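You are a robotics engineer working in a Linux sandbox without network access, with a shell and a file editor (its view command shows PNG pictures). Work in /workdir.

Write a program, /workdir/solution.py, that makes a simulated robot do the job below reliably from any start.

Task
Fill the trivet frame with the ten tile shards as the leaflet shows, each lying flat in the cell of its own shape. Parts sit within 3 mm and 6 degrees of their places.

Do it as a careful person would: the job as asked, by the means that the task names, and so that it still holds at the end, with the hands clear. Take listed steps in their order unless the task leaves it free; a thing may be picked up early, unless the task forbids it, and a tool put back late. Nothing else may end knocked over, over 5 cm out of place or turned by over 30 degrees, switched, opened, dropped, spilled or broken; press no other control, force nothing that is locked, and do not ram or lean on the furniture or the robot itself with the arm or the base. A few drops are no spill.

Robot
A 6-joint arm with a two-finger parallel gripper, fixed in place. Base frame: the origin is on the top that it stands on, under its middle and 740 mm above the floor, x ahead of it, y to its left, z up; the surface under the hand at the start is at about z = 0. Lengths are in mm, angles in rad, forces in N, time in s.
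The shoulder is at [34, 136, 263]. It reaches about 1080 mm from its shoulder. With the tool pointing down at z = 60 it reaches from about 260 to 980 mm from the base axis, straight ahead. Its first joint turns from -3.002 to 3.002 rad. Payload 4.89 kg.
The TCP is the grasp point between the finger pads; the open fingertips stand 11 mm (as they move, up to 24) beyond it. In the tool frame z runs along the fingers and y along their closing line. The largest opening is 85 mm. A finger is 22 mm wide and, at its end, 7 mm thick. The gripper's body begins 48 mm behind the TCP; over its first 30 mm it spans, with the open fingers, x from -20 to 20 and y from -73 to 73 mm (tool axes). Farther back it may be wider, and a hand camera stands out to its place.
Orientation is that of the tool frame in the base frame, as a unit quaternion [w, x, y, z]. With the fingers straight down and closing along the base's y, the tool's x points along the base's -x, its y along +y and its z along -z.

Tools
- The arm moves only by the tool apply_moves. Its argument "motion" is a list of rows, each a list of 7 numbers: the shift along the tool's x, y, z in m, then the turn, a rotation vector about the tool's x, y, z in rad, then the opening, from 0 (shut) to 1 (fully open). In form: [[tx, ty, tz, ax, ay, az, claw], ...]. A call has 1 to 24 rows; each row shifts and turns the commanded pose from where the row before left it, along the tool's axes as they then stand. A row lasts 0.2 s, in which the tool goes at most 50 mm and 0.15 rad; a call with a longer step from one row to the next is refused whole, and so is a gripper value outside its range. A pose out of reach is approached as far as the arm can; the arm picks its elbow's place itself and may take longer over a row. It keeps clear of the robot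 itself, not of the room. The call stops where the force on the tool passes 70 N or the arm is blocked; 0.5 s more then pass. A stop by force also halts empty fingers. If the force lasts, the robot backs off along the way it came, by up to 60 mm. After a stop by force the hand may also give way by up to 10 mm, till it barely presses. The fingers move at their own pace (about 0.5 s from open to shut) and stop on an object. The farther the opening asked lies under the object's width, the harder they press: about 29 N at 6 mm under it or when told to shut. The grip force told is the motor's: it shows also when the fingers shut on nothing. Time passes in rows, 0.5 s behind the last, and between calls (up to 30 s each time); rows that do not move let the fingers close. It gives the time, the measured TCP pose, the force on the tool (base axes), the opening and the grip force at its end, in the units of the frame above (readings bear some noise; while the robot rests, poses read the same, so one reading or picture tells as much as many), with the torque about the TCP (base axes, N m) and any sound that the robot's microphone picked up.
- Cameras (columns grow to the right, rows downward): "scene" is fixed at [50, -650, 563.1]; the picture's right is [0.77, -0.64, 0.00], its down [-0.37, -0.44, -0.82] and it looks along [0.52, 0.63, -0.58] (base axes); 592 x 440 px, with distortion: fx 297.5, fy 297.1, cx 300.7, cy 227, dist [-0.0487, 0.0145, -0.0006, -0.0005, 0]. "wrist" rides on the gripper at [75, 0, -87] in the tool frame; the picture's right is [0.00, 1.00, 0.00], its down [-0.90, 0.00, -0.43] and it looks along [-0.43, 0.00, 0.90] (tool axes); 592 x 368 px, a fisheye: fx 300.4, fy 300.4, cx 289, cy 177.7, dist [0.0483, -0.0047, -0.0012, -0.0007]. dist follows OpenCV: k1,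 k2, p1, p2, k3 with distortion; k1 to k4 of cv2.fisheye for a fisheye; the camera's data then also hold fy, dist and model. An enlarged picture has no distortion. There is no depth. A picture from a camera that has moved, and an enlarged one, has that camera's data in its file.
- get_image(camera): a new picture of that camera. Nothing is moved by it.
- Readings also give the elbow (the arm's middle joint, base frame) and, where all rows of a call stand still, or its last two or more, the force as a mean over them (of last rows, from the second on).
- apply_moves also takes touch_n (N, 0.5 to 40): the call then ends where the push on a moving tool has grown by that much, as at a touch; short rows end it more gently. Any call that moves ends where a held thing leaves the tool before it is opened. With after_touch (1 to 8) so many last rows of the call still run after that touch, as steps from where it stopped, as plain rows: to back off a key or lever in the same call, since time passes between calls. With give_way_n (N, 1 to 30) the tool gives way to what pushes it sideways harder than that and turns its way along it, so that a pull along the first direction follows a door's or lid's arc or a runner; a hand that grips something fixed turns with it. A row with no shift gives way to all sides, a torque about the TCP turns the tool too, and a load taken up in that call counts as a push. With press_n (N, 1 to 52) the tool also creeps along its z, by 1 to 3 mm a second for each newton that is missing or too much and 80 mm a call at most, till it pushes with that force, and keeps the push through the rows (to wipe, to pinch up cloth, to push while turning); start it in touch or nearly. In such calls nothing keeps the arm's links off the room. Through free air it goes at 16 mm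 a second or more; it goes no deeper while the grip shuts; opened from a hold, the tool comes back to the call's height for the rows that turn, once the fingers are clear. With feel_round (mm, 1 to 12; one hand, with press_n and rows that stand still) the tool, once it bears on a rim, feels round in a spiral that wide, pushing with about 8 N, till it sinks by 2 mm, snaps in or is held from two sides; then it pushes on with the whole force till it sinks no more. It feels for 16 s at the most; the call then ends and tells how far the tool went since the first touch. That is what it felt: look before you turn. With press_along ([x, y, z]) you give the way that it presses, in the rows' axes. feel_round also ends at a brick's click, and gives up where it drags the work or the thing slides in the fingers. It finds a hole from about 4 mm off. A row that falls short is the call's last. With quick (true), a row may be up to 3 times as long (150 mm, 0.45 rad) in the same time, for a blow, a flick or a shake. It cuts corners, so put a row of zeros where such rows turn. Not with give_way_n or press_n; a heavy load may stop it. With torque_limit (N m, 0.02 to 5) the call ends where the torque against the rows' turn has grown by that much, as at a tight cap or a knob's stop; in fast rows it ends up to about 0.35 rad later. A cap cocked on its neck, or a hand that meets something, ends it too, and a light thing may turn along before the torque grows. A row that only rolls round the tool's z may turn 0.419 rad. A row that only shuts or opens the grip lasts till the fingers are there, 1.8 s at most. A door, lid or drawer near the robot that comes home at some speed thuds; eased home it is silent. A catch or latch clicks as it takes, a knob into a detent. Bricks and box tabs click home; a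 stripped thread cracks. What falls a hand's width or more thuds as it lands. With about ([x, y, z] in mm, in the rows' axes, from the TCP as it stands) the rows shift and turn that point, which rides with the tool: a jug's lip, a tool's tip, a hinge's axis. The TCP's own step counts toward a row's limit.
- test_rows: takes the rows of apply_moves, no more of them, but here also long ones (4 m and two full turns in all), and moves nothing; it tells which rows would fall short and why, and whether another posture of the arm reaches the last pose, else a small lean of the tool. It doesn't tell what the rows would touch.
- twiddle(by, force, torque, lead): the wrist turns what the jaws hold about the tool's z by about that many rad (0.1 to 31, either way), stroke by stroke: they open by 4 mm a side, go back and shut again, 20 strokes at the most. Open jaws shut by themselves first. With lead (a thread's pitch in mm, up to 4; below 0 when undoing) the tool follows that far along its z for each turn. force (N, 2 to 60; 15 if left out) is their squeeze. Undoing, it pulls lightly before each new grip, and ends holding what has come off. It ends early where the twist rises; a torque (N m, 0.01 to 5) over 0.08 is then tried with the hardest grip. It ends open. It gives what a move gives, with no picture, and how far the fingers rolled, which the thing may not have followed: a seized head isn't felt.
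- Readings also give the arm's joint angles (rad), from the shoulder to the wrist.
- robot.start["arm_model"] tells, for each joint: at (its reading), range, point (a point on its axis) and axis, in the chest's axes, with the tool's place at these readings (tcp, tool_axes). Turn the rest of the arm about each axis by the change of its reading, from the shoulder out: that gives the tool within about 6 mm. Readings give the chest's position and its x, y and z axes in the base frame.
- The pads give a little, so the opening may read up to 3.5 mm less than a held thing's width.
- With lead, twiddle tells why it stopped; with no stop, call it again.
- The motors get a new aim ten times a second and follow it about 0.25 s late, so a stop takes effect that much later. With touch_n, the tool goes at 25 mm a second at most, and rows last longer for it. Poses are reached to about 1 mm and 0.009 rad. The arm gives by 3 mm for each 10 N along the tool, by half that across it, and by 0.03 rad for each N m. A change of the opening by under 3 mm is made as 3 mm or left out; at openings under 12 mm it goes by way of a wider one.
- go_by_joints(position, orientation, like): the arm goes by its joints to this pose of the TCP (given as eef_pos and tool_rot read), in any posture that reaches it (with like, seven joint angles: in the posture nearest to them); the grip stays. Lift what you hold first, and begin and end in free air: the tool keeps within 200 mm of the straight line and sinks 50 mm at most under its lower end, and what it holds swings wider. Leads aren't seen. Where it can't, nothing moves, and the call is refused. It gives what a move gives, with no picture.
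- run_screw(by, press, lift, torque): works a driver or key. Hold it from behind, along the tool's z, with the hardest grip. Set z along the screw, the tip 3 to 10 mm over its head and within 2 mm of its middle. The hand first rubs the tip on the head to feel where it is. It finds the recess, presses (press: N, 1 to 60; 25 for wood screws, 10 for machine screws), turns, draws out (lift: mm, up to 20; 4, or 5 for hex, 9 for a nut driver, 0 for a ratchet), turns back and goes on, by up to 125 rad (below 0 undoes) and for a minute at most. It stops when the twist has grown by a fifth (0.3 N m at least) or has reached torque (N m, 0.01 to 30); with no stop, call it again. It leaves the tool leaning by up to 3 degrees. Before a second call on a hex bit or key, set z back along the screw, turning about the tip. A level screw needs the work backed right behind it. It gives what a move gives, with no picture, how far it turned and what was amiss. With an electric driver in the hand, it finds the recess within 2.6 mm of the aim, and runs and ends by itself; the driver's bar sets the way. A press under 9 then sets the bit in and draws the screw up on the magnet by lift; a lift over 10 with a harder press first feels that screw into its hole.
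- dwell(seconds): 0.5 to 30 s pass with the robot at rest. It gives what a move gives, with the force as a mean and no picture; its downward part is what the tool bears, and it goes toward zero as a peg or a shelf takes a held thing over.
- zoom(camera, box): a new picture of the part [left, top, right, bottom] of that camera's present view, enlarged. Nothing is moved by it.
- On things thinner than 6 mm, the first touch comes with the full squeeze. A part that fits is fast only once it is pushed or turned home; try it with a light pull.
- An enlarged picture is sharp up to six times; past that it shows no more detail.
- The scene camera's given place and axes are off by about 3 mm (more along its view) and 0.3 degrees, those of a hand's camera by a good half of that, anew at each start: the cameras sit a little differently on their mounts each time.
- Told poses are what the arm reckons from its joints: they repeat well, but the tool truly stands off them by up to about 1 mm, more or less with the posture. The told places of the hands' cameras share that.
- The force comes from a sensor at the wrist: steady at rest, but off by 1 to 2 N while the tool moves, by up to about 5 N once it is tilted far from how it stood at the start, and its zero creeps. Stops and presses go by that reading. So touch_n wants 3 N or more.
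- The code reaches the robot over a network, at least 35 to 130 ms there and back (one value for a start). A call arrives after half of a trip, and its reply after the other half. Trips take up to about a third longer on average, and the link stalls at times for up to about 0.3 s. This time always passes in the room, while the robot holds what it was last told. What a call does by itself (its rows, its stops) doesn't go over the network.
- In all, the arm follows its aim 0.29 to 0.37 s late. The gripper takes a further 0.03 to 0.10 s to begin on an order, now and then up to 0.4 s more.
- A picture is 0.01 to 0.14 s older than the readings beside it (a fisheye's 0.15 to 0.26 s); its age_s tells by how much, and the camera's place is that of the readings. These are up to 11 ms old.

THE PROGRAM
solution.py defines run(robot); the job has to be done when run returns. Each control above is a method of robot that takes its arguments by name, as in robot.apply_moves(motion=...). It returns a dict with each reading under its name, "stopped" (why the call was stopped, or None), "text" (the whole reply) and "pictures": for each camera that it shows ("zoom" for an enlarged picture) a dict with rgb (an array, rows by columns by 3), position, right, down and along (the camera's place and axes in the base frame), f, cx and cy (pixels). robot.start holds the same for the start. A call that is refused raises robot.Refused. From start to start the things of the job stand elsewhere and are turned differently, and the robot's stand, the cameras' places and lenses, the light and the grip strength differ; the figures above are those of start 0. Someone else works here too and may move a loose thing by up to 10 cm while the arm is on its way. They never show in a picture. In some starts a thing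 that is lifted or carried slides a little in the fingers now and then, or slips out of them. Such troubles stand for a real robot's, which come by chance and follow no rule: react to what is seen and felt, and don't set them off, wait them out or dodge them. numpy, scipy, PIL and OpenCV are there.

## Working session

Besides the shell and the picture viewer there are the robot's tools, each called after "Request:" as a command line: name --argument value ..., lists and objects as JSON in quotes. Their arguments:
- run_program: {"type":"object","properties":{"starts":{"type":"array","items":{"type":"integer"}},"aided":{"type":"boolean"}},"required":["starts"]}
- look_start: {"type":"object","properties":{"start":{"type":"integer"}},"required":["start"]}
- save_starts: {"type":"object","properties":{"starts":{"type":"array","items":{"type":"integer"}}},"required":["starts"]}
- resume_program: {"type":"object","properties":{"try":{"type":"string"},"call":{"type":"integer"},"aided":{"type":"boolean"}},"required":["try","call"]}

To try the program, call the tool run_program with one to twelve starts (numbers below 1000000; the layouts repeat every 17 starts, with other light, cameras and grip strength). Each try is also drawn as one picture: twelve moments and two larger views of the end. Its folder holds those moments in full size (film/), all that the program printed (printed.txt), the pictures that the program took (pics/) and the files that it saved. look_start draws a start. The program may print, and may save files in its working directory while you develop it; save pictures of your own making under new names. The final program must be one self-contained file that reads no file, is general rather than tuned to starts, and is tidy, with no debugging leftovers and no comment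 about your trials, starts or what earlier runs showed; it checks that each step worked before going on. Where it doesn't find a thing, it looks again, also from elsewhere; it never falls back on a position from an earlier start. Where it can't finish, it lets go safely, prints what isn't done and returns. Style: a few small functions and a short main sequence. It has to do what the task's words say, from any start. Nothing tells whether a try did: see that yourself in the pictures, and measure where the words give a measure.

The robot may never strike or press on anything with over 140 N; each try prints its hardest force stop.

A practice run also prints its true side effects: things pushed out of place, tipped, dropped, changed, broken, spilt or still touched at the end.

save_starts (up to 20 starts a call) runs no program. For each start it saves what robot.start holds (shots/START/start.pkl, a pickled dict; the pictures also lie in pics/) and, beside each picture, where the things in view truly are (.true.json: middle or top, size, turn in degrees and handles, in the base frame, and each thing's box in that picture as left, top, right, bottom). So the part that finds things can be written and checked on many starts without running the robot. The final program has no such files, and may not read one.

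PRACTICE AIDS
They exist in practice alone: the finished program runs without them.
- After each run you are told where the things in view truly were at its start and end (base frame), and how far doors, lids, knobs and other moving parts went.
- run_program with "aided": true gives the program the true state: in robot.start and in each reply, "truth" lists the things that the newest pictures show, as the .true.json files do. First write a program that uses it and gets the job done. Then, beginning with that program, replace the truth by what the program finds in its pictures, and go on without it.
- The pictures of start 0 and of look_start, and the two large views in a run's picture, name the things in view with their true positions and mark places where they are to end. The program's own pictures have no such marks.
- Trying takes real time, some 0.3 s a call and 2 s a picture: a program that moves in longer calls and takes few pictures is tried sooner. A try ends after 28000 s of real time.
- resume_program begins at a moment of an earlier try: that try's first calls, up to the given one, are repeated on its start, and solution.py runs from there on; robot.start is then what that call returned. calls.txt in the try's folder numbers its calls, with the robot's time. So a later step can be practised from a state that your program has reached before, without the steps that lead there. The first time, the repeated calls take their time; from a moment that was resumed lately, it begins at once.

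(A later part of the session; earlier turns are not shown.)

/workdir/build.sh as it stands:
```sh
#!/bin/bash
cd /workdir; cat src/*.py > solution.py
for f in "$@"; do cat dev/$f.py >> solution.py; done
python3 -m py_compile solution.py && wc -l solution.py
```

Request:
run_program --starts '[4,13]' --aided true

```text
start 4: the program ran to its end; ended at 1657 s after 1394 calls; force stops 11, the hardest at 120 N; side effects: none; picture: runs/009_start4/film.png
truly, at the start (base frame, mm): trivet frame middle [530.0, -220.0, 11.0], turned 180.0 degrees; red tile shard middle [481.0, -395.0, 9.0], turned 108.0 degrees; purple tile shard middle [350.0, -343.0, 9.0], turned -6.0 degrees; white tile shard middle [810.0, -265.0, 9.0], turned -15.0 degrees; green tile shard middle [569.0, -389.0, 9.0], turned 160.0 degrees; grey tile shard middle [536.0, -75.0, 9.0], turned 29.0 degrees; yellow tile shard middle [687.0, -161.0, 9.0], turned 133.0 degrees; black tile shard middle [917.0, -281.0, 9.0], turned -85.0 degrees; blue tile shard middle [292.0, -274.0, 9.0], turned 159.0 degrees; orange tile shard middle [720.0, -354.0, 9.0], turned 159.0 degrees; pink tile shard middle [449.0, -4.0, 9.0], turned -98.0 degrees; leaflet middle [481.0, -561.0, 133.0], turned -175.0 degrees
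truly, at the end (base frame, mm): trivet frame middle [529.0, -223.0, 11.0], turned -179.0 degrees; red tile shard middle [585.0, -275.0, 25.0], turned -179.0 degrees; purple tile shard middle [538.0, -271.0, 25.0], turned -179.0 degrees; white tile shard middle [777.0, -301.0, 9.0], turned 24.0 degrees; green tile shard middle [490.0, -246.0, 25.0], turned -179.0 degrees; grey tile shard middle [514.0, -65.0, 9.0], turned 40.0 degrees; yellow tile shard middle [669.0, -132.0, 9.0], turned 143.0 degrees; black tile shard middle [942.0, -279.0, 9.0], turned -77.0 degrees; blue tile shard middle [574.0, -173.0, 25.0], turned -179.0 degrees; orange tile shard middle [786.0, -328.0, 9.0], turned 135.0 degrees; pink tile shard middle [368.0, -181.0, 9.0], turned -80.0 degrees; leaflet middle [481.0, -561.0, 133.0], turned -175.0 degrees
 shard: the fingers did not close on it
1121s black shard: the fingers did not close on it
1135s black shard: the fingers did not close on it
1145s black shard: the fingers did not close on it
1156s black shard: the fingers did not close on it
1166s black shard: the fingers did not close on it
1177s black shard: the fingers did not close on it
1187s black shard: the fingers did not close on it
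1198s black shard: the fingers did not close on it
1209s black shard: the fingers did not close on it
1223s yellow shard: the fingers did not close on it
1235s yellow shard: the fingers did not close on it
1247s yellow shard: the fingers did not close on it
1258s yellow shard: the fingers did not close on it
1271s yellow shard: the fingers did not close on it
1283s yellow shard: the fingers did not close on it
1295s yellow shard: the fingers did not close on it
1307s yellow shard: the fingers did not close on it
1319s yellow shard: the fingers did not close on it
1331s yellow shard: the fingers did not close on it
1344s grey shard: the fingers did not close on it
1356s grey shard: the fingers did not close on it
1367s grey shard: the fingers did not close on it
1381s grey shard: the fingers did not close on it
1392s grey shard: the fingers did not close on it
1404s grey shard: the fingers did not close on it
1414s grey shard: the fingers did not close on it
1428s grey shard: the fingers did not close on it
1439s grey shard: the fingers did not close on it
1450s grey shard: the fingers did not close on it
1463s pink shard: the fingers did not close on it
1500s pink shard: the fingers did not close on it
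1511s pink shard: the fingers did not close on it
1523s pink shard: the fingers did not close on it
1534s pink shard: the fingers did not close on it
1547s pink shard: the fingers did not close on it
1558s pink shard: the fingers did not close on it
1571s pink shard: the fingers did not close on it
1584s pink shard: the fingers did not close on it
1600s orange shard: the fingers did not close on it
1617s orange shard: the fingers met something
1622s orange shard: there is no way to grip it
1625s orange shard: there is no way to grip it
1628s orange shard: there is no way to grip it
1630s orange shard: there is no way to grip it
1633s orange shard: there is no way to grip it
1636s orange shard: there is no way to grip it
1638s orange shard: there is no way to grip it
1641s orange shard: there is no way to grip it
1657s Not done: white, black, yellow, grey, pink, orange

start 13: the program ran to its end; ended at 1551 s after 1291 calls; force stops 13, the hardest at 114 N; side effects: none; picture: runs/009_start13/film.png
truly, at the start (base frame, mm): trivet frame middle [576.0, -257.0, 11.0], turned 179.0 degrees; red tile shard middle [421.0, -266.0, 9.0], turned -37.0 degrees; purple tile shard middle [353.0, -367.0, 9.0], turned -107.0 degrees; white tile shard middle [765.0, -173.0, 9.0], turned -17.0 degrees; green tile shard middle [844.0, -353.0, 9.0], turned -174.0 degrees; grey tile shard middle [445.0, -402.0, 9.0], turned -77.0 degrees; yellow tile shard middle [706.0, -423.0, 9.0], turned 66.0 degrees; black tile shard middle [732.0, -309.0, 9.0], turned -105.0 degrees; blue tile shard middle [581.0, -420.0, 9.0], turned -156.0 degrees; orange tile shard middle [556.0, -38.0, 9.0], turned -39.0 degrees; pink tile shard middle [346.0, -236.0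, 9.0], turned -162.0 degrees; leaflet middle [569.0, -576.0, 133.0], turned -179.0 degrees
truly, at the end (base frame, mm): trivet frame middle [576.0, -257.0, 11.0], turned 179.0 degrees; red tile shard middle [629.0, -312.0, 25.0], turned 179.0 degrees; purple tile shard middle [583.0, -306.0, 25.0], turned 179.0 degrees; white tile shard middle [527.0, -309.0, 25.0], turned 179.0 degrees; green tile shard middle [765.0, -397.0, 9.0], turned 117.0 degrees; grey tile shard middle [636.0, -261.0, 25.0], turned 179.0 degrees; yellow tile shard middle [827.0, -357.0, 9.0], turned 82.0 degrees; black tile shard middle [730.0, -309.0, 9.0], turned -108.0 degrees; blue tile shard middle [622.0, -209.0, 25.0], turned 178.0 degrees; orange tile shard middle [610.0, -92.0, 9.0], turned -74.0 degrees; pink tile shard middle [363.0, -226.0, 9.0], turned -163.0 degrees; leaflet middle [569.0, -577.0, 133.0], turned -179.0 degrees
shard: there is no way to grip it
928s white shard: the fingers did not close on it
941s white shard: the fingers did not close on it
952s white shard: the fingers did not close on it
979s black shard: there is no way to grip it
982s black shard: there is no way to grip it
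985s black shard: there is no way to grip it
987s black shard: there is no way to grip it
990s black shard: there is no way to grip it
992s black shard: there is no way to grip it
994s black shard: there is no way to grip it
997s black shard: there is no way to grip it
999s black shard: there is no way to grip it
1001s black shard: there is no way to grip it
1023s yellow shard: the fingers did not close on it
1059s yellow shard: it is not where it was last seen
1070s yellow shard: the arm fell short
1125s yellow shard: the fingers did not close on it
1137s yellow shard: the fingers did not close on it
1148s yellow shard: the fingers did not close on it
1160s yellow shard: the fingers did not close on it
1171s yellow shard: the fingers did not close on it
1188s yellow shard: the fingers did not close on it
1208s yellow shard: the fingers did not close on it
1220s grey shard: the fingers did not close on it
1231s grey shard: stopped in row 3: the held thing left the tool; the commanded pose is now the measured one
1265s pink shard: the fingers did not close on it
1276s pink shard: the fingers did not close on it
1291s pink shard: the fingers did not close on it
1303s pink shard: the fingers did not close on it
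1317s pink shard: the fingers did not close on it
1329s pink shard: the fingers did not close on it
1343s pink shard: the fingers did not close on it
1357s pink shard: the fingers did not close on it
1369s pink shard: the fingers did not close on it
1406s orange shard: the fingers did not close on it
1419s orange shard: the fingers did not close on it
1434s orange shard: the fingers did not close on it
1453s orange shard: the fingers did not close on it
1465s orange shard: stopped in row 3: the held thing left the tool; the commanded pose is now the measured one
1480s orange shard: stopped in row 9: the held thing left the tool; the commanded pose is now the measured one
1495s orange shard: stopped in row 3: the held thing left the tool; the commanded pose is now the measured one
1507s orange shard: the fingers did not close on it
1519s orange shard: the fingers did not close on it
1534s orange shard: the fingers did not close on it
1551s Not done: green, black, yellow, pink, orange
```

```bash
cd /workdir
head -60 runs/009_start4/events.txt | cut -c1-260; echo; grep STOP runs/009_start4/events.txt | cut -c1-200 | head -20
```

```text
    0 survey [ 368.3 -432.3  242.2] 85.2
   35 frame [ 530.2 -220.4   13. ] yaw 180.0 tilt 0.0 mount [-0.7 -0.2  0.4  0.3 -1.9 -1. ] leaflet [ 479.7 -561.4    0. ] yaw -175.7 tilt 0.0
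   35 green [ 572. -391.] 161; white [ 816. -264.] -14; purple [ 349. -341.] -7; red [ 479. -396.] 109; black [ 917. -288.] -85; yellow [ 689. -163.] 133; grey [535. -75.] 29; pink [446.  -6.] -99; orange [ 724. -355.] 158; blue [ 293. -272.] 160;
   45   #9 sight green [ 571.2 -389.6   10.5] yaw 159.8 tilt 0.7 d [-0.8  1.   2. ] [-0.6 -0.5 -1.1] near 0.59 far 0.63 sup 1.00
   45 pick green [ 563.1 -387.3   38.4] yaw -21.3 tilt 0.7 w 33 o 45
   53 PRINT green shard: the fingers did not close on it
   53 recover [ 563.1 -387.7   41.3] 45.2
   57   #10 sight green [ 570.3 -394.5   10.7] yaw 159.7 tilt 0.5 d [-0.9 -4.9  0.1] [ 0.2  0.1 -0.1] near 0.61 far 0.64 sup 1.00
   57 pick green [ 562.3 -392.3   38.5] yaw -21.4 tilt 0.5 w 33 o 45
   64 PRINT green shard: the fingers did not close on it
   64 recover [ 562.9 -392.    41. ] 45.6
   69   #11 sight green [ 568.2 -400.7   10.7] yaw 159.1 tilt 0.5 d [-2.1 -6.2 -0. ] [-0.   0.  -0.6] near 0.60 far 0.62 sup 1.00
   69 pick green [ 560.3 -398.4   38.5] yaw -22.0 tilt 0.5 w 33 o 45
   77   #12 measure_hold green [ 567.9 -401.1   55.9] yaw 159.0 tilt 0.7 d [-0.1 -0.3 -0. ] [ 0.2 -0.3 -0.1] near 0.65 far 0.64 sup 1.00
   79   #13 frame [0.3 0.  0. ] 0.52 0.92
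   79   #14 measure_hold green [ 489.5 -243.6   56.5] yaw -179.9 tilt 3.7 d [-1.5 -0.4  2.8] [1.1 3.4 0.2] near 0.55 far 0.60 sup 1.00
   84 STOP stopped in row 5: the force on the tool changed by as much as was asked; the commanded pose now lies on the row's line, as far along as the tool got [483.2, -242.7, 56.8] 34.0 [-0.6, 0.3, -0.4]
   84 release at [-0.1  0.1  6.6]
   88   #15 sight green [ 491.4 -242.4   26.8] yaw 179.9 tilt 0.1 d [0.3 0.8 0.3] [ 0.1 -0.1 -0.1] near 0.60 far 0.61 sup 1.00
   92   #16 sight white [ 815.1 -264.1   10.7] yaw -14.7 tilt 0.9 d [-1.1 -0.1  2.2] [-0.3 -0.9 -0.5] near 0.56 far 0.62 sup 1.00
   92 pick white [ 807.2 -260.8   38.9] yaw -20.6 tilt 0.9 w 28 o 40
   98 PRINT white shard: the fingers did not close on it
   98 recover [ 807.3 -261.7   39.3] 40.0
  103   #17 sight white [ 814.8 -263.4   10.1] yaw 0.2 tilt 5.7 d [-0.3  0.7 -0.6] [-4.6 -2.3 14.7] near 0.14 far 0.20 sup 0.33
  106   #18 search white [ 731.5 -283.1    9.1] yaw -14.8 tilt 0.1 d [ 0.  -0.1  0.6] [-0.   0.  -0.4] near 0.65 far 0.67 sup 1.00
  108   #19 search white [ 731.6 -283.1   10.2] yaw -14.8 tilt 3.2 d [-0.9  0.4  1.7] [-1.3 -2.9 -0.2] near 0.58 far 0.62 sup 1.00
  111   #20 sight white [ 731.9 -283.4    9.4] yaw -14.8 tilt 3.1 d [ 0.2 -0.2 -0.7] [0.  0.1 0. ] near 0.61 far 0.62 sup 1.00
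  111 pick white [ 723.1 -279.6   37.3] yaw -20.7 tilt 3.1 w 28 o 40
  119 PRINT white shard: the fingers did not close on it
  119 recover [ 723.6 -280.3   41.6] 40.0
  123   #21 sight white [ 735.6 -273.    10.8] yaw -15.2 tilt 0.9 d [ 3.8 10.4  1.3] [ 1.2  1.9 -0.4] near 0.55 far 0.58 sup 1.00
  123 pick white [ 727.8 -269.8   39. ] yaw -21.1 tilt 0.9 w 28 o 40
  132 PRINT white shard: the fingers did not close on it
  132 recover [ 728.1 -269.9   41.1] 40.0
  136   #22 sight white [ 731.1 -283.7   10.7] yaw -14.9 tilt 0.6 d [ -4.5 -10.7  -0.1] [-0.3  0.4  0.3] near 0.54 far 0.58 sup 1.00
  136 pick white [ 723.5 -280.4   38.9] yaw -20.8 tilt 0.6 w 28 o 40
  145 PRINT white shard: the fingers did not close on it
  145 recover [ 723.8 -280.6   41.2] 40.0
  149   #23 sight white [ 735.  -274.4   10.6] yaw -15.7 tilt 0.7 d [ 3.8  9.3 -0.1] [ 0.1 -0.1 -0.8] near 0.56 far 0.59 sup 1.00
  149 pick white [ 727.4 -271.1   38.8] yaw -21.6 tilt 0.7 w 28 o 40
  156 PRINT white shard: the fingers did not close on it
  156 recover [ 726.9 -271.1   41. ] 40.0
  161   #24 sight white [ 731.9 -284.9   10.7] yaw -15.3 tilt 0.6 d [ -3.1 -10.5   0.1] [-0.   0.   0.5] near 0.55 far 0.58 sup 1.00
  161 pick white [ 724.2 -281.6   38.9] yaw -21.2 tilt 0.6 w 28 o 40
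  168 PRINT white shard: the fingers did not close on it
  168 recover [ 724.7 -281.5   41.3] 40.0
  173   #25 sight white [ 732.2 -285.5   10.6] yaw -15.1 tilt 0.6 d [ 0.4 -0.6 -0. ] [-0.  -0.   0.1] near 0.62 far 0.62 sup 1.00
  173 pick white [ 724.6 -282.2   38.8] yaw -21.0 tilt 0.6 w 28 o 40
  180 PRINT white shard: the fingers did not close on it
  180 recover [ 725.5 -282.4   41.4] 40.0
  184   #26 sight white [ 732.4 -286.4   10.6] yaw -14.9 tilt 0.6 d [ 0.1 -0.9 -0. ] [-0.   0.   0.2] near 0.62 far 0.62 sup 1.00
  184 pick white [ 724.7 -283.1   38.8] yaw -20.8 tilt 0.6 w 28 o 40
  192 PRINT white shard: the fingers did not close on it
  192 recover [ 725.2 -283.6   41.3] 40.0
  196   #27 sight white [ 732.1 -288.    10.7] yaw -14.8 tilt 0.7 d [-0.3 -1.7  0. ] [-0.  -0.1  0.2] near 0.62 far 0.62 sup 1.00
  196 pick white [ 724.3 -284.8   38.9] yaw -20.7 tilt 0.7 w 28 o 40
  204 PRINT white shard: the fingers did not close on it
  204 recover [ 724.7 -285.1   41.3] 40.0
  209   #28 sight white [ 732.2 -288.8   10.8] yaw -14.3 tilt 0.8 d [ 0.1 -0.8  0.1] [-0.  -0.1  0.4] near 0.62 far 0.62 sup 1.00
  209 pick white [ 724.4 -285.6   39. ] yaw -20.2 tilt 0.8 w 28 o 40

   84 STOP stopped in row 5: the force on the tool changed by as much as was asked; the commanded pose now lies on the row's line, as far along as the tool got [483.2, -242.7, 56.8] 34.0 [-0.6, 0.3, -
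  242 STOP stopped in row 7: the force on the tool changed by as much as was asked; the commanded pose now lies on the row's line, as far along as the tool got [546.7, -271.4, 52.7] 38.8 [0.7, 0.1, 0.
  269 STOP stopped in row 8: the force on the tool changed by as much as was asked; the commanded pose now lies on the row's line, as far along as the tool got [593.7, -277.0, 53.8] 26.8 [1.3, 0.5, 1.
  585 STOP stopped in row 1: the held thing left the tool; the commanded pose is now the measured one [540.9, -85.2, 41.0] 0.0 [-0.3, 0.1, 1.3]
  634 STOP stopped in row 3: the held thing left the tool; the commanded pose is now the measured one [521.7, -95.1, 71.4] 0.0 [0.2, 0.2, 0.1]
  652 STOP stopped in row 7: the force on the tool changed by as much as was asked; the commanded pose now lies on the row's line, as far along as the tool got [522.6, -87.4, 34.4] 35.2 [-0.4, -0.3, 0
  689 STOP stopped in row 1: the force on the tool passed its limit at 70 N (the readings are from after the stop); the commanded pose is now the measured one [428.6, -12.8, 41.1] 0.0 [1.3, 0.2, 1.4]
  737 STOP stopped in row 1: the force on the tool passed its limit at 120 N (the readings are from after the stop); the commanded pose is now the measured one [407.6, -11.2, 41.0] 0.0 [-0.6, -0.2, -0
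  748 STOP stopped in row 1: the force on the tool passed its limit at 70 N (the readings are from after the stop); the commanded pose is now the measured one [396.8, -10.2, 41.0] 0.0 [-3.9, 1.5, 12.4
  759 STOP stopped in row 1: the force on the tool passed its limit at 70 N (the readings are from after the stop); the commanded pose is now the measured one [390.4, -10.5, 40.9] 0.0 [0.6, -0.7, -1.2
  771 STOP stopped in row 1: the force on the tool passed its limit at 70 N (the readings are from after the stop); the commanded pose is now the measured one [381.3, -9.3, 41.0] 0.0 [-0.2, 0.3, -0.2]
  829 STOP stopped in row 1: the force on the tool passed its limit at 70 N (the readings are from after the stop); the commanded pose is now the measured one [735.9, -356.5, 41.3] 0.0 [-0.5, 0.0, 0.5
 1413 STOP stopped in row 1: the force on the tool passed its limit at 70 N (the readings are from after the stop); the commanded pose is now the measured one [501.6, -91.9, 41.3] 0.0 [0.3, -0.3, 1.3]
 1486 STOP stopped in row 8: the force on the tool changed by as much as was asked; the commanded pose now lies on the row's line, as far along as the tool got [375.8, -211.9, 34.2] 34.8 [-0.9, -1.2, 
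 1498 STOP stopped in row 1: the force on the tool passed its limit at 70 N (the readings are from after the stop); the commanded pose is now the measured one [376.0, -202.4, 41.2] 0.0 [-0.4, 0.2, 0.8
 1510 STOP stopped in row 1: the force on the tool passed its limit at 70 N (the readings are from after the stop); the commanded pose is now the measured one [370.4, -202.0, 41.2] 6.0 [0.1, -0.7, 2.6
 1533 STOP stopped in row 1: the force on the tool passed its limit at 70 N (the readings are from after the stop); the commanded pose is now the measured one [369.2, -200.6, 42.0] 6.0 [1.1, -0.2, 1.4
 1557 STOP stopped in row 1: the force on the tool passed its limit at 70 N (the readings are from after the stop); the commanded pose is now the measured one [365.5, -199.9, 40.8] 0.0 [0.5, -0.3, 0.1
 1617 STOP stopped in row 5: the force on the tool changed by as much as was asked; the commanded pose now lies on the row's line, as far along as the tool got [752.3, -341.6, 45.3] 50.0 [-1.7, -1.8, 
```

```bash
cd /workdir && cat build.sh && wc -l src/*.py dev/*.py && cat src/a_parts.py
```

```text
#!/bin/bash
cd /workdir; cat src/*.py > solution.py
for f in "$@"; do cat dev/$f.py >> solution.py; done
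python3 -m py_compile solution.py && wc -l solution.py
  197 src/a_parts.py
  286 src/b_vision.py
  194 src/c_arm.py
  235 src/d_bench.py
  238 src/e_task.py
   49 dev/base0.py
   51 dev/colours.py
   54 dev/debug.py
   74 dev/measure.py
   50 dev/measure2.py
   42 dev/measure3.py
    9 dev/rect.py
   12 dev/sheet.py
   10 dev/show.py
   39 dev/t1.py
   30 dev/t2.py
   56 dev/test1.py
 1626 total
"""Fill the trivet frame with its ten tile shards, in the order of the leaflet.

The hand camera finds the frame, the leaflet (an obstacle) and the shards, and is calibrated on
the frame. A shard is pinched by its top few millimetres, so that the fingers stay above its
neighbours, measured in the fingers, lowered into its cell by touch and checked from above.
Lengths are in mm, angles in rad, and poses are 4 x 4 matrices in the base frame.
"""
import itertools
from collections import namedtuple
from functools import partial

import cv2
import numpy as np
from numpy.linalg import inv, norm
from scipy.ndimage import gaussian_filter1d
from scipy.spatial import cKDTree
from scipy.spatial.transform import Rotation

# ---------------------------------------------------------------- the parts

# Outline of each shard at its place, in the frame's axes and in the leaflet's order.
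OUTLINES = {
    "green": [(15.4, 45.5), (1.9, 0.8), (79.6, 14.1), (79.6, 32.0)],
    "white": [(22.6, 69.6), (16.4, 49.3), (79.6, 36.1), (79.6, 69.6)],
    "purple": [(-33.3, 69.6), (-26.0, 35.3), (5.6, 27.3), (18.4, 69.6)],
    "red": [(-79.6, 69.6), (-79.6, 49.2), (-30.3, 36.5), (-37.4, 69.6)],
    "black": [(0.6, -3.4), (-6.2, -26.2), (79.6, -32.2), (79.6, 10.0)],
    "yellow": [(-37.0, 34.1), (-43.2, -31.3), (-9.8, -24.6), (4.6, 23.3)],
    "grey": [(-79.6, 45.1), (-79.6, -38.7), (-47.3, -32.3), (-40.9, 35.1)],
    "pink": [(50.5, -34.2), (27.5, -69.6), (79.6, -69.6), (79.6, -36.2)],
    "orange": [(-7.3, -30.1), (-19.2, -69.6), (22.8, -69.6), (46.0, -33.9)],
    "blue": [(-79.6, -42.8), (-79.6, -69.6), (-23.4, -69.6), (-11.2, -28.9)],
}
THICK = 17.0              # of a shard
GAP = 2.0                 # from a shard's edge to the ridge of the brass rib beside it
FLOOR, RIM = 16.0, 22.0   # heights of the cells' floor and of the rim and ribs
FRAME_HALF = np.array([96.0, 86.0])
CHAMFER, UNDERCUT = 0.6, 1.5   # round the top edges, and round a shard's foot
SHEET_FOOT, SHEET_TOP = np.array([-96.0, 0.0]), np.array([52.0, 265.0])   # leaflet, (y, z)
SHEET_HALF, STAND_BACK = 210.0, 97.0
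PLATE = ([-122, 148], [-215, 130], [63, 100])   # under the robot, with a pole on it
POLE = (-90, -179)

# Darkness of the leaflet's print in squares of 20 mm, row by row from its top.
PRINT = """
132222122122222000000 100001221112232222221 000001110101011112111
014432101552100332110 033334202246411456430 043334102222201334630
055545013322202332210 011233000112101112210 212131301100002222221
111100006763225887562 023321116567535778772 034344127679825558992
045554148876615667882 023333012346406777662 111122111111112333332
""".split()

# Colours against the table's as (lightness, red - green, yellow - blue), from dull to glossy.
TONES = {
    "green": [(-0.75, -0.55, -0.15), (-0.22, -0.30, -0.20)],
    "white": [(0.48, -0.10, -0.22), (0.20, -0.08, -0.17)],
    "purple": [(-0.60, 0.27, -0.57), (-0.11, 0.09, -0.37)],
    "red": [(-0.90, 0.78, 0.60), (-0.35, 0.38, 0.05)],
    "black": [(-1.45, -0.10, -0.30), (-0.55, -0.07, -0.22)],
    "yellow": [(-0.22, 0.10, 0.77), (0.03, -0.02, 0.25)],
    "grey": [(-0.22, -0.09, -0.22), (0.08, -0.09, -0.21)],
    "pink": [(-0.05, 0.22, 0.00), (0.18, 0.07, -0.09)],
    "orange": [(-0.45, 0.50, 0.66), (-0.05, 0.20, 0.15)],
    "blue": [(-0.62, -0.50, -0.85), (-0.15, -0.26, -0.48)],
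    "frame": [(-0.75, 0.34, 0.10), (-0.30, 0.15, -0.02)],
    "table": [(-0.60, 0.03, 0.05), (0.10, 0.00, 0.00)],
}
TONE_AXES = np.array([[1 / 3, 1 / 3, 1 / 3], [1, -1, 0], [0.5, 0.5, -1]], np.float32)
TONE_SPREAD = np.array([0.11, 0.05, 0.065], np.float32)

UP = np.array([0.0, 0.0, 1.0])


def pose(xyz=(0, 0, 0), turn=(0, 0, 0)):
    """Pose, or stack of poses, from a place and a rotation vector."""
    xyz, turn = np.broadcast_arrays(np.array(xyz, float), np.array(turn, float))
    T = np.zeros(xyz.shape[:-1] + (4, 4))
    T[..., :3, :3] = Rotation.from_rotvec(turn.copy()).as_matrix()
    T[..., :3, 3], T[..., 3, 3] = xyz, 1
    return T


def place(T, points):
    """Points carried by a pose, or by each of a stack of poses."""
    return np.asarray(points, float) @ T[..., :3, :3].swapaxes(-1, -2) + T[..., None, :3, 3]


def nudged(T, step):
    """T shifted by step[:3] and turned about its own origin by step[3:], in base axes."""
    step = np.asarray(step, float)
    moved = pose(turn=step[..., 3:]) @ T
    moved[..., :3, 3] = T[..., :3, 3] + step[..., :3]
    return moved


def raised(T, height):
    return nudged(T, [0, 0, height, 0, 0, 0])


def turn_of(T):
    return Rotation.from_matrix(T[..., :3, :3]).as_rotvec()


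def change(start, end):
    """The step by which nudged takes one pose to another."""
    return np.r_[(end - start)[:3, 3], turn_of(end @ inv(start))]


def tilt_of(T):
    return np.arccos(np.clip(T[2, 2], -1, 1))


def unit(v):
    return v / (norm(v, axis=-1, keepdims=True) + 1e-12)


def grid(*axes):
    return np.stack(np.meshgrid(*axes, indexing="ij"), -1).reshape(-1, len(axes)).astype(float)


def centroid(outline):
    m = cv2.moments(np.float32(outline))
    return np.array([m["m10"], m["m01"]]) / m["m00"]


class Slab:
    """A four-sided slab with chamfered edges, about its middle."""

    def __init__(self, name, outline, height, undercut):
        self.name = name
        base = np.c_[outline - centroid(outline), [-height / 2] * 4]
        foot, shoulder = base + UP * undercut, base + UP * (height - CHAMFER)
        self.radius = norm(foot[:, :2], axis=1).max()
        sides = unit(np.cross(np.roll(foot, -1, 0) - foot, UP))
        mitres = sides + np.roll(sides, 1, 0)
        top = base + UP * height - 2 * CHAMFER * mitres / (mitres ** 2).sum(1, keepdims=True)
        self.corners = np.r_[base + UP * height, base]
        self.normals = np.r_[sides, unit(sides + UP), [UP, -UP]]
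        self.offsets = (np.r_[base, shoulder, top] @ self.normals.T).max(0)
        self.inner = np.r_[top, (top + np.roll(top, 1, 0)) / 2, top / 2] * [0.8, 0.8, 1]
        self.marks = np.zeros((0, 8))
        for i, j in zip(range(4), (1, 2, 3, 0)):
            self.mark(top[i], top[j], 4 + i, 8)
            self.mark(shoulder[i], shoulder[j], i, 4 + i)
            self.mark(foot[i], foot[j], i, 9)
            self.mark(foot[j], shoulder[j], i, j)

    def mark(self, a, b, *faces):
        """Add sample points on an edge, with its direction and the two faces that meet at it."""
        count = int(np.sqrt(norm((b - a) * [1, 1, 0.15]) * 120 / self.radius))
        marks = [[*a + (b - a) * (k + 0.5) / count, *unit(b - a), *faces] for k in range(count)]
        self.marks = np.r_[self.marks, marks]

    def distance(self, T, points):
        """How far points lie outside the slab at pose T; never more than they truly do."""
        return ((points - T[:3, 3]) @ T[:3, :3] @ self.normals.T - self.offsets).max(-1)


def frame_slab(ribs):
    """The frame as a slab whose colour shows on the rim, with or without its ribs as lines."""
    signs = np.array([(-1, -1), (1, -1), (1, 1), (-1, 1)])
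    frame = Slab("frame", signs * FRAME_HALF, RIM, CHAMFER)
    rim = np.c_[signs * (FRAME_HALF - 7), [RIM / 2] * 4]
    frame.inner = np.concatenate([rim + (np.roll(rim, 1, 0) - rim) * t for t in np.arange(0, 1, 0.2)])
    for outline in OUTLINES.values() if ribs else ():
        cell = np.c_[outline, [RIM / 2 - 1] * 4]
        for a, b in zip(cell, np.roll(cell, -1, 0)):
            out = GAP * unit(np.cross(b - a, UP))
            frame.mark(a + out, b + out, 8, 8)
    return frame


FRAME, RIBBED = frame_slab(ribs=False), frame_slab(ribs=True)
SHARDS = {name: Slab(name, outline, THICK, UNDERCUT) for name, outline in OUTLINES.items()}
SEATS = {name: pose([*centroid(outline), FLOOR + THICK / 2 - RIM / 2]) for name, outline in OUTLINES.items()}


def sheet_points(across_up):
    """Points of the leaflet's sheet in the leaflet's axes."""
    across, up = np.array(across_up, float).T
    return np.c_[across, SHEET_FOOT + up[:, None] * unit(SHEET_TOP - SHEET_FOOT)]


def fingertip(opening):
    """How far the fingertips stand beyond the TCP at this opening."""
    return np.interp(opening, [0, 20, 30, 38, 47, 60, 73, 85], [24, 24.1, 23.7, 23, 21.9, 19.3, 15.7, 11.1])


def hand_hulls(opening):
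    """Convex point sets, in the tool's axes, that cover the gripper as its camera sees it."""
    y, z = opening / 2, fingertip(opening)
    finger = np.r_[grid([-12, 12], [y - 1, y + 8], [z + 0.5]), grid([-12, 12], [y - 1, y + 17], [z - 39])]
    links = np.r_[grid([-20, 20], [y + 7, y + 28], [z - 36]), grid([-20, 20], [4, 76], [-60]),
                  grid([-20, 20], [y + 50], [z - 60])]
    palm = np.r_[grid([-30, 14], [-32, 32], [-48]), grid([-30, 40], [-40, 40], [-80])]
    return [finger, finger * [1, -1, 1], links, links * [1, -1, 1], palm]
```

```bash
cd /workdir && cat src/b_vision.py
```

```text
# ---------------------------------------------------------------- seeing

Fit = namedtuple("Fit", "pose score support")     # support: the share of the outline that shows

# Spreads of a fit: shifts along and turns about x, y and z.
LYING = np.array([3, 3, 0.7, 0.006, 0.006, 0.08])
SEATED = np.array([1, 1, 0.5, 0.004, 0.004, 0.025])
HELD = np.array([1.2, 1.2, 0.7, 0.02, 0.02, 0.03])
UNMOVED = np.array([0.5, 0.5, 0.4, 0.001, 0.001, 0.003])
LOOSE = np.array([4, 4, 4, 0.12, 0.12, 0.12])


def blurred(image, sigma):
    return cv2.GaussianBlur(image, (0, 0), sigma)


def tone_of(rgb):
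    return np.log(rgb.astype(np.float32) + 12) @ TONE_AXES.T


def camera_pose(picture):
    T = np.eye(4)
    T[:3] = np.array([picture[key] for key in ("right", "down", "along", "position")]).T
    return pose(T[:3, 3], turn_of(T))


class View:
    """An undistorted picture of the hand camera, with a mask of what is not hidden in it."""

    def __init__(self, picture, tool, opening, mount_error, table_tone, aim):
        self.rgb = picture["rgb"].astype(np.float32)
        self.f, self.centre = picture["f"], np.array([picture["cx"], picture["cy"]])
        self.tool, self.told = tool, camera_pose(picture)
        self.camera = self.corrected(mount_error)
        self.scale = self.f / place(inv(self.camera), [aim])[0, 2]     # pixels per mm at the aim
        self.free = np.zeros(self.rgb.shape[:2], np.uint8)
        self.free[3:-3, 3:-3] = 1
        for hull in hand_hulls(opening):
            self.hide(place(tool, hull))
        self.hide(grid(*PLATE))
        self.table_tone = self.commonest_tone() if table_tone is None else table_tone
        self.cache = {}

    def corrected(self, mount_error):
        """The camera's pose, given its shift and turn on the mount in the tool's axes."""
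        return nudged(self.told, (mount_error.reshape(2, 3) @ self.tool[:3, :3].T).ravel())

    def project(self, points, camera=None):
        camera = self.camera if camera is None else camera
        local = (points - camera[:3, 3]) @ camera[:3, :3]
        return local[..., :2] / np.maximum(local[..., 2:], 1.0) * self.f + self.centre

    def hide(self, points):
        """Mask the convex hull of these points."""
        points = np.concatenate([points * t + points[:, None] * (1 - t) for t in (0.15, 0.3, 0.5)], 1)
        points = points[(points - self.camera[:3, 3]) @ self.camera[:3, 2] > 5]
        if len(points) < 3:
            return
        hull = cv2.convexHull(np.int32(np.clip(self.project(points), -20000, 20000)))
        cv2.fillConvexPoly(self.free, hull, 0)
        cv2.polylines(self.free, [hull], True, 0, 5)

    def read(self, image, pixels):
        """Values of an image of this view at the pixels nearest to these."""
        rows, columns = image.shape[:2]
        return image[np.clip(pixels[..., 1] + 0.5, 0, rows - 1).astype(int),
                     np.clip(pixels[..., 0] + 0.5, 0, columns - 1).astype(int)]

    def commonest_tone(self):
        """The table's colour: that of most of what is smooth and not dark."""
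        tone = tone_of(blurred(self.rgb, 1.5))
        light = tone[..., 0]
        smooth = (blurred(abs(light - blurred(light, 4)), 4) < 0.02) & (self.free > 0)
        return np.median(tone[smooth & (light > np.percentile(light[smooth], 75) - 0.4)], axis=0)

    def likeness(self, name):
        """For each pixel, from 0 to 1, how much its colour is that of the named part."""
        if "likeness" not in self.cache:
            tone = tone_of(cv2.pyrDown(self.rgb)) - self.table_tone
            weight = np.exp(-0.5 * ((tone / [0.25, 0.08, 0.1]) ** 2).sum(-1)) * self.free[::2, ::2]
            sums = cv2.resize(np.dstack([tone * weight[..., None], weight]), None, fx=0.125, fy=0.125,
                              interpolation=cv2.INTER_AREA)
            sums = cv2.resize(blurred(sums, 3.5 * self.scale), weight.shape[::-1])
            tone = np.float32(tone - sums[..., :3] / (sums[..., 3:] + 0.03)) / TONE_SPREAD
            odds = {}
            for key, ends in TONES.items():
                a, b = np.float32(ends) / TONE_SPREAD
                along = np.clip((tone - a) @ (b - a) / ((b - a) @ (b - a)), 0, 1)
                odds[key] = (1 + ((tone - a - along[..., None] * (b - a)) ** 2).sum(-1) / 6) ** -4
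            total = sum(odds.values()) + 0.02
            self.cache["likeness"] = {key: value / total for key, value in odds.items()}
        if name not in self.cache:
            self.cache[name] = cv2.pyrUp(self.cache["likeness"][name], dstsize=self.free.shape[::-1])
        return self.cache[name]

    def edge_tensor(self, blur):
        """Products of the colour gradients at this blur (mm), scaled to about 1 on a clear edge."""
        if blur not in self.cache:
            sigma = max(1.0, blur * self.scale)
            level = blurred(np.log(self.rgb + 12), sigma) * sigma * 2.5
            dy, dx = np.gradient(level, axis=(0, 1))
            tensor = np.dstack([(dx * dx).sum(-1), (dx * dy).sum(-1), (dy * dy).sum(-1)])
            reach = np.ones((int(3 * sigma) | 1,) * 2, np.uint8)
            peak = cv2.dilate(np.sqrt(tensor[..., 0] + tensor[..., 2]), reach)
            self.cache[blur] = tensor / (peak[..., None] + 0.08) ** 2
        return self.cache[blur]


def marks_in(view, slab, poses):
    """The slab's edge samples at each pose: their pixels, their outward normals and their weights.

    The weight is 1 on the silhouette, less between two faces that show, and 0 on hidden edges.
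    """
    eye = place(inv(poses), view.camera[None, :3, 3])[:, 0]
    facing = (eye @ slab.normals.T - slab.offsets) / norm(eye, axis=1, keepdims=True)
    facing = np.sort(facing[:, slab.marks[:, 6:].astype(int)])
    weight = np.where(facing[..., 0] > 0, np.minimum(2 * facing[..., 0], 0.4), facing[..., 1] > 0)
    pixels = view.project(place(poses, slab.marks[:, :3]))
    along = unit(view.project(place(poses, slab.marks[:, :3] + slab.marks[:, 3:6])) - pixels)
    normal = along[..., ::-1] * [-1, 1]
    outward = ((pixels - view.project(poses[:, None, :3, 3])) * normal).sum(-1, keepdims=True)
    return pixels, normal * np.sign(outward), weight


def match(view, slab, poses, blur):
    """How well the slab, at each of these poses, explains the edges and colours in the view."""
    def colour(at):
        return np.where(view.read(view.free, at), view.read(view.likeness(slab.name), at), 0.3)

    pixels, normal, weight = marks_in(view, slab, poses)
    c, s = normal[..., 0], normal[..., 1]
    xx, xy, yy = np.moveaxis(view.read(view.edge_tensor(blur), pixels), -1, 0)
    across = abs(xx * c * c + 2 * xy * c * s + yy * s * s)
    edge = np.maximum(np.sqrt(across) - np.sqrt(abs(xx + yy - across)), 0)
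    edge = np.where(view.read(view.free, pixels), edge, 0.3)
    spill = np.average(colour(pixels + normal * 3 * view.scale), 1, (weight == 1) + 1e-6)
    fill = colour(view.project(place(poses, slab.inner))).mean(1)
    return np.average(edge, 1, weight + 1e-6) + 0.4 * (fill - spill)


def climb(score, T, spread, rounds=6, count=200):
    """Cross-entropy search for the best-scoring pose within about spread of T."""
    random = np.random.default_rng(0)
    mean, shape, best = np.zeros(6), np.eye(6), np.zeros(6)
    for _ in range(rounds):
        steps = np.r_[[best], random.multivariate_normal(mean, shape, count)]
        scores = score(nudged(T, steps * spread)) - 0.005 * (steps ** 2).sum(1)
        elite = steps[np.argsort(-scores)[:count // 10]]
        best, mean, shape = elite[0], elite.mean(0), 0.7 * np.cov(elite.T) + 0.3 * shape
    return nudged(T, best * spread)


ACROSS = np.linspace(-8, 8, 321)      # where, in mm across an edge, colour steps are sampled


def profiles(view, slab, state, x):
    """Colour steps across the slab's edges, and how the edges move across with each unknown in x.

    state(x) gives the slab's pose and the camera's. Also returns the samples' weights.
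    """
    T, view.camera = state(x)
    pixels, normal, weight = (values[0] for values in marks_in(view, slab, T[None]))
    moves = [view.project(place(moved, slab.marks[:, :3]), camera) - pixels
             for moved, camera in map(state, x + 1e-3 * np.eye(len(x)))]
    slopes = (np.array(moves) * normal).sum(-1).T / 1e-3 / view.scale
    along = normal[:, None, ::-1] * [1, -1]
    at = pixels[:, None] + ACROSS[:, None] * view.scale * normal[:, None]
    level = blurred(np.log(view.rgb + 12), 0.8)
    step = np.mean([side * cv2.remap(level, np.float32(at + side * 0.6 * normal[:, None] + k * along), None,
                                     cv2.INTER_CUBIC) for side in (-1, 1) for k in range(-4, 5, 2)], axis=0)
    step = 2 * norm(step, axis=-1)
    step = step / (step + 0.5 * step.max(1, keepdims=True) + 0.04)
    colour = view.read(view.likeness(slab.name), at)
    step[:, 25:-25] += 0.2 * (weight[:, None] == 1) * (colour[:, :-50] - colour[:, 50:])
    free = view.read(view.free, at) > 0
    used = (weight > 0) & free[:, abs(ACROSS) < 1].all(1)
    return (step * free)[used], slopes[used], weight[used]


def align(steps, slopes, weight, x):
    """The unknowns near x, and not far from zero, that put the most edge samples on colour steps."""
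    random = np.random.default_rng(0)
    share, rows = weight / max(weight.sum(), 30), np.arange(len(steps))
    crowd = np.zeros((1, len(x)))
    for size in np.geomspace(2.0, 0.03, 18):
        shape = inv(slopes.T * share @ slopes * len(x) / size ** 2 + np.eye(len(x)) / min(size, 1))
        crowd = np.r_[crowd, np.resize(crowd, (600, len(x))) + random.multivariate_normal(0 * x, shape, 600)]
        table = gaussian_filter1d(steps, 0.4 * size / 0.05)
        at = np.clip(np.round((crowd @ slopes.T - ACROSS[0]) / 0.05), 0, len(ACROSS) - 1).astype(int)
        scores = table[rows, at] @ share - ((x + crowd) ** 2).sum(1) / 200
        order = np.argsort(-scores)[:50]
        crowd, hits = crowd[order], steps[rows, at[order[0]]]
    outline = weight == 1
    return x + crowd[0], scores.max(), (hits[outline] > 0.25).sum() / max(outline.sum(), 12)


def fit(view, slab, guess, spread):
    """The slab's best pose within about spread of a guess."""
    def state(x):
        return nudged(guess, x * spread), view.camera

    rough = climb(lambda poses: match(view, slab, poses, 1.2), guess, spread)
    starts = np.zeros(6), change(guess, rough) / spread
    x = max((align(*profiles(view, slab, state, x), x) for x in starts), key=lambda found: found[1])[0]
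    x, score, support = align(*profiles(view, slab, state, x), x)
    return Fit(state(x)[0], score, support)


def locate(view, slab, guess, spread):
    """Like fit, but a pose well off the guess is taken where the picture clearly prefers it."""
    near, far = fit(view, slab, guess, spread), fit(view, slab, guess, LOOSE)
    return near if near.score > far.score - 0.03 else far


def calibrate(views, frame):
    """The camera's error on its mount, and the frame's pose, that agree best with views from all round."""
    mount_spread = np.array([1.5, 1.5, 1.5, 0.005, 0.005, 0.005])
    frame_spread = np.array([4, 4, 0.6, 0.002, 0.002, 0.02])

    def state(view, x):
        return nudged(frame, x[6:] * frame_spread), view.corrected(x[:6] * mount_spread)

    x = np.zeros(12)
    for _ in range(4):
        found = [profiles(view, FRAME, partial(state, view), x) for view in views]
        x, score, support = align(*map(np.concatenate, zip(*found)), x)
    return x[:6] * mount_spread, Fit(state(views[0], x)[0], score, support)


def spots(views, slab, around, reach, height):
    """Places within reach of a point where the slab's colour shows in its size, best first."""
    cell, size = 4.0, slab.radius
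    axis = np.arange(-reach - 1.5 * size, reach + 1.5 * size, cell)
    points = grid(axis + around[0], axis + around[1], [height])
    total, count = 0.0, 0.0
    for view in views:
        pixels = view.project(points)
        free = view.read(view.free, pixels)
        total, count = total + view.read(view.likeness(slab.name), pixels) * free, count + free
    colour = np.float32(total / np.maximum(count, 1)).reshape(len(axis), -1)
    half = np.arange(-int(1.5 * size / cell), int(1.5 * size / cell) + 1)
    r = np.hypot(half, half[:, None]) * cell / size
    body = (r > 0.57) & (r < 0.88) if slab.name == "frame" else r < 0.5
    beside = (r < 0.45) | (r > 1.05) & (r < 1.3) if slab.name == "frame" else (r > 1.1) & (r < 1.5)
    score = cv2.filter2D(colour, -1, body / body.sum() - beside / beside.sum())
    peaks = ((score == cv2.dilate(score, np.ones((15, 15)))) & (score > 0.08)).ravel()
    peaks &= norm(points[:, :2] - around[:2], axis=1) < reach
    return points[peaks][np.argsort(-score.ravel()[peaks])]


def best_turn(view, slab, rest, reach):
    """The best match among all turns about the vertical, and shifts within reach, of a pose."""
    shifts = np.linspace(-reach, reach, 7)
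    poses = nudged(rest, grid(shifts, shifts, [0], [0], [0], np.radians(np.arange(0, 360, 6))))
    scores = match(view, slab, poses, reach / 5)
    best = poses[np.argmax(scores)]
    spread = np.array([reach / 4, reach / 4, 0, 0, 0, 0.05])
    return climb(lambda near: match(view, slab, near, 0.8), best, spread, 4, 150)


def find_leaflet(views, around):
    """Pose of the leaflet that faces a point, from the light and dark of its print, or None."""
    dark = np.float32([list(row) for row in PRINT])
    dark = (dark - blurred(dark, 2.5)).ravel()
    points = sheet_points(grid(np.arange(290, 0, -20), np.arange(-200, 201, 20))[:, ::-1])
    lights = [tone_of(view.rgb)[..., 0] for view in views]
    shades = [blurred(light, 60 * view.scale) - blurred(light, 9 * view.scale)
              for view, light in zip(views, lights)]

    def score(poses, every=1):
        at, printed, sums = place(poses, points[::every]), dark[::every], np.zeros((3, len(poses)))
        for view, shade in zip(views, shades):
            pixels = view.project(at)
            free, seen = view.read(view.free, pixels), view.read(shade, pixels)
            sums += [(free * product).mean(1) for product in (seen * printed, seen ** 2, printed ** 2)]
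        return sums[0] / np.sqrt((sums[1] + 0.04) * (sums[2] + 1.0))

    steps = grid(np.arange(-300, 301, 20), np.arange(180, 620, 20), [0])
    poses = np.concatenate([pose([*around[:2], 0], UP * yaw) @ pose(steps)
                            for yaw in np.radians(np.arange(0, 360, 8))])
    scores = np.concatenate([score(part, 4) for part in np.array_split(poses, 20)])
    found = np.array([climb(score, poses[i], np.array([10, 10, 0, 0, 0, 0.07]), 5, 120)
                      for i in np.argsort(-scores)[:12]])
    scores = score(found)
    return found[np.argmax(scores)] if scores.max() > 0.58 else None
```

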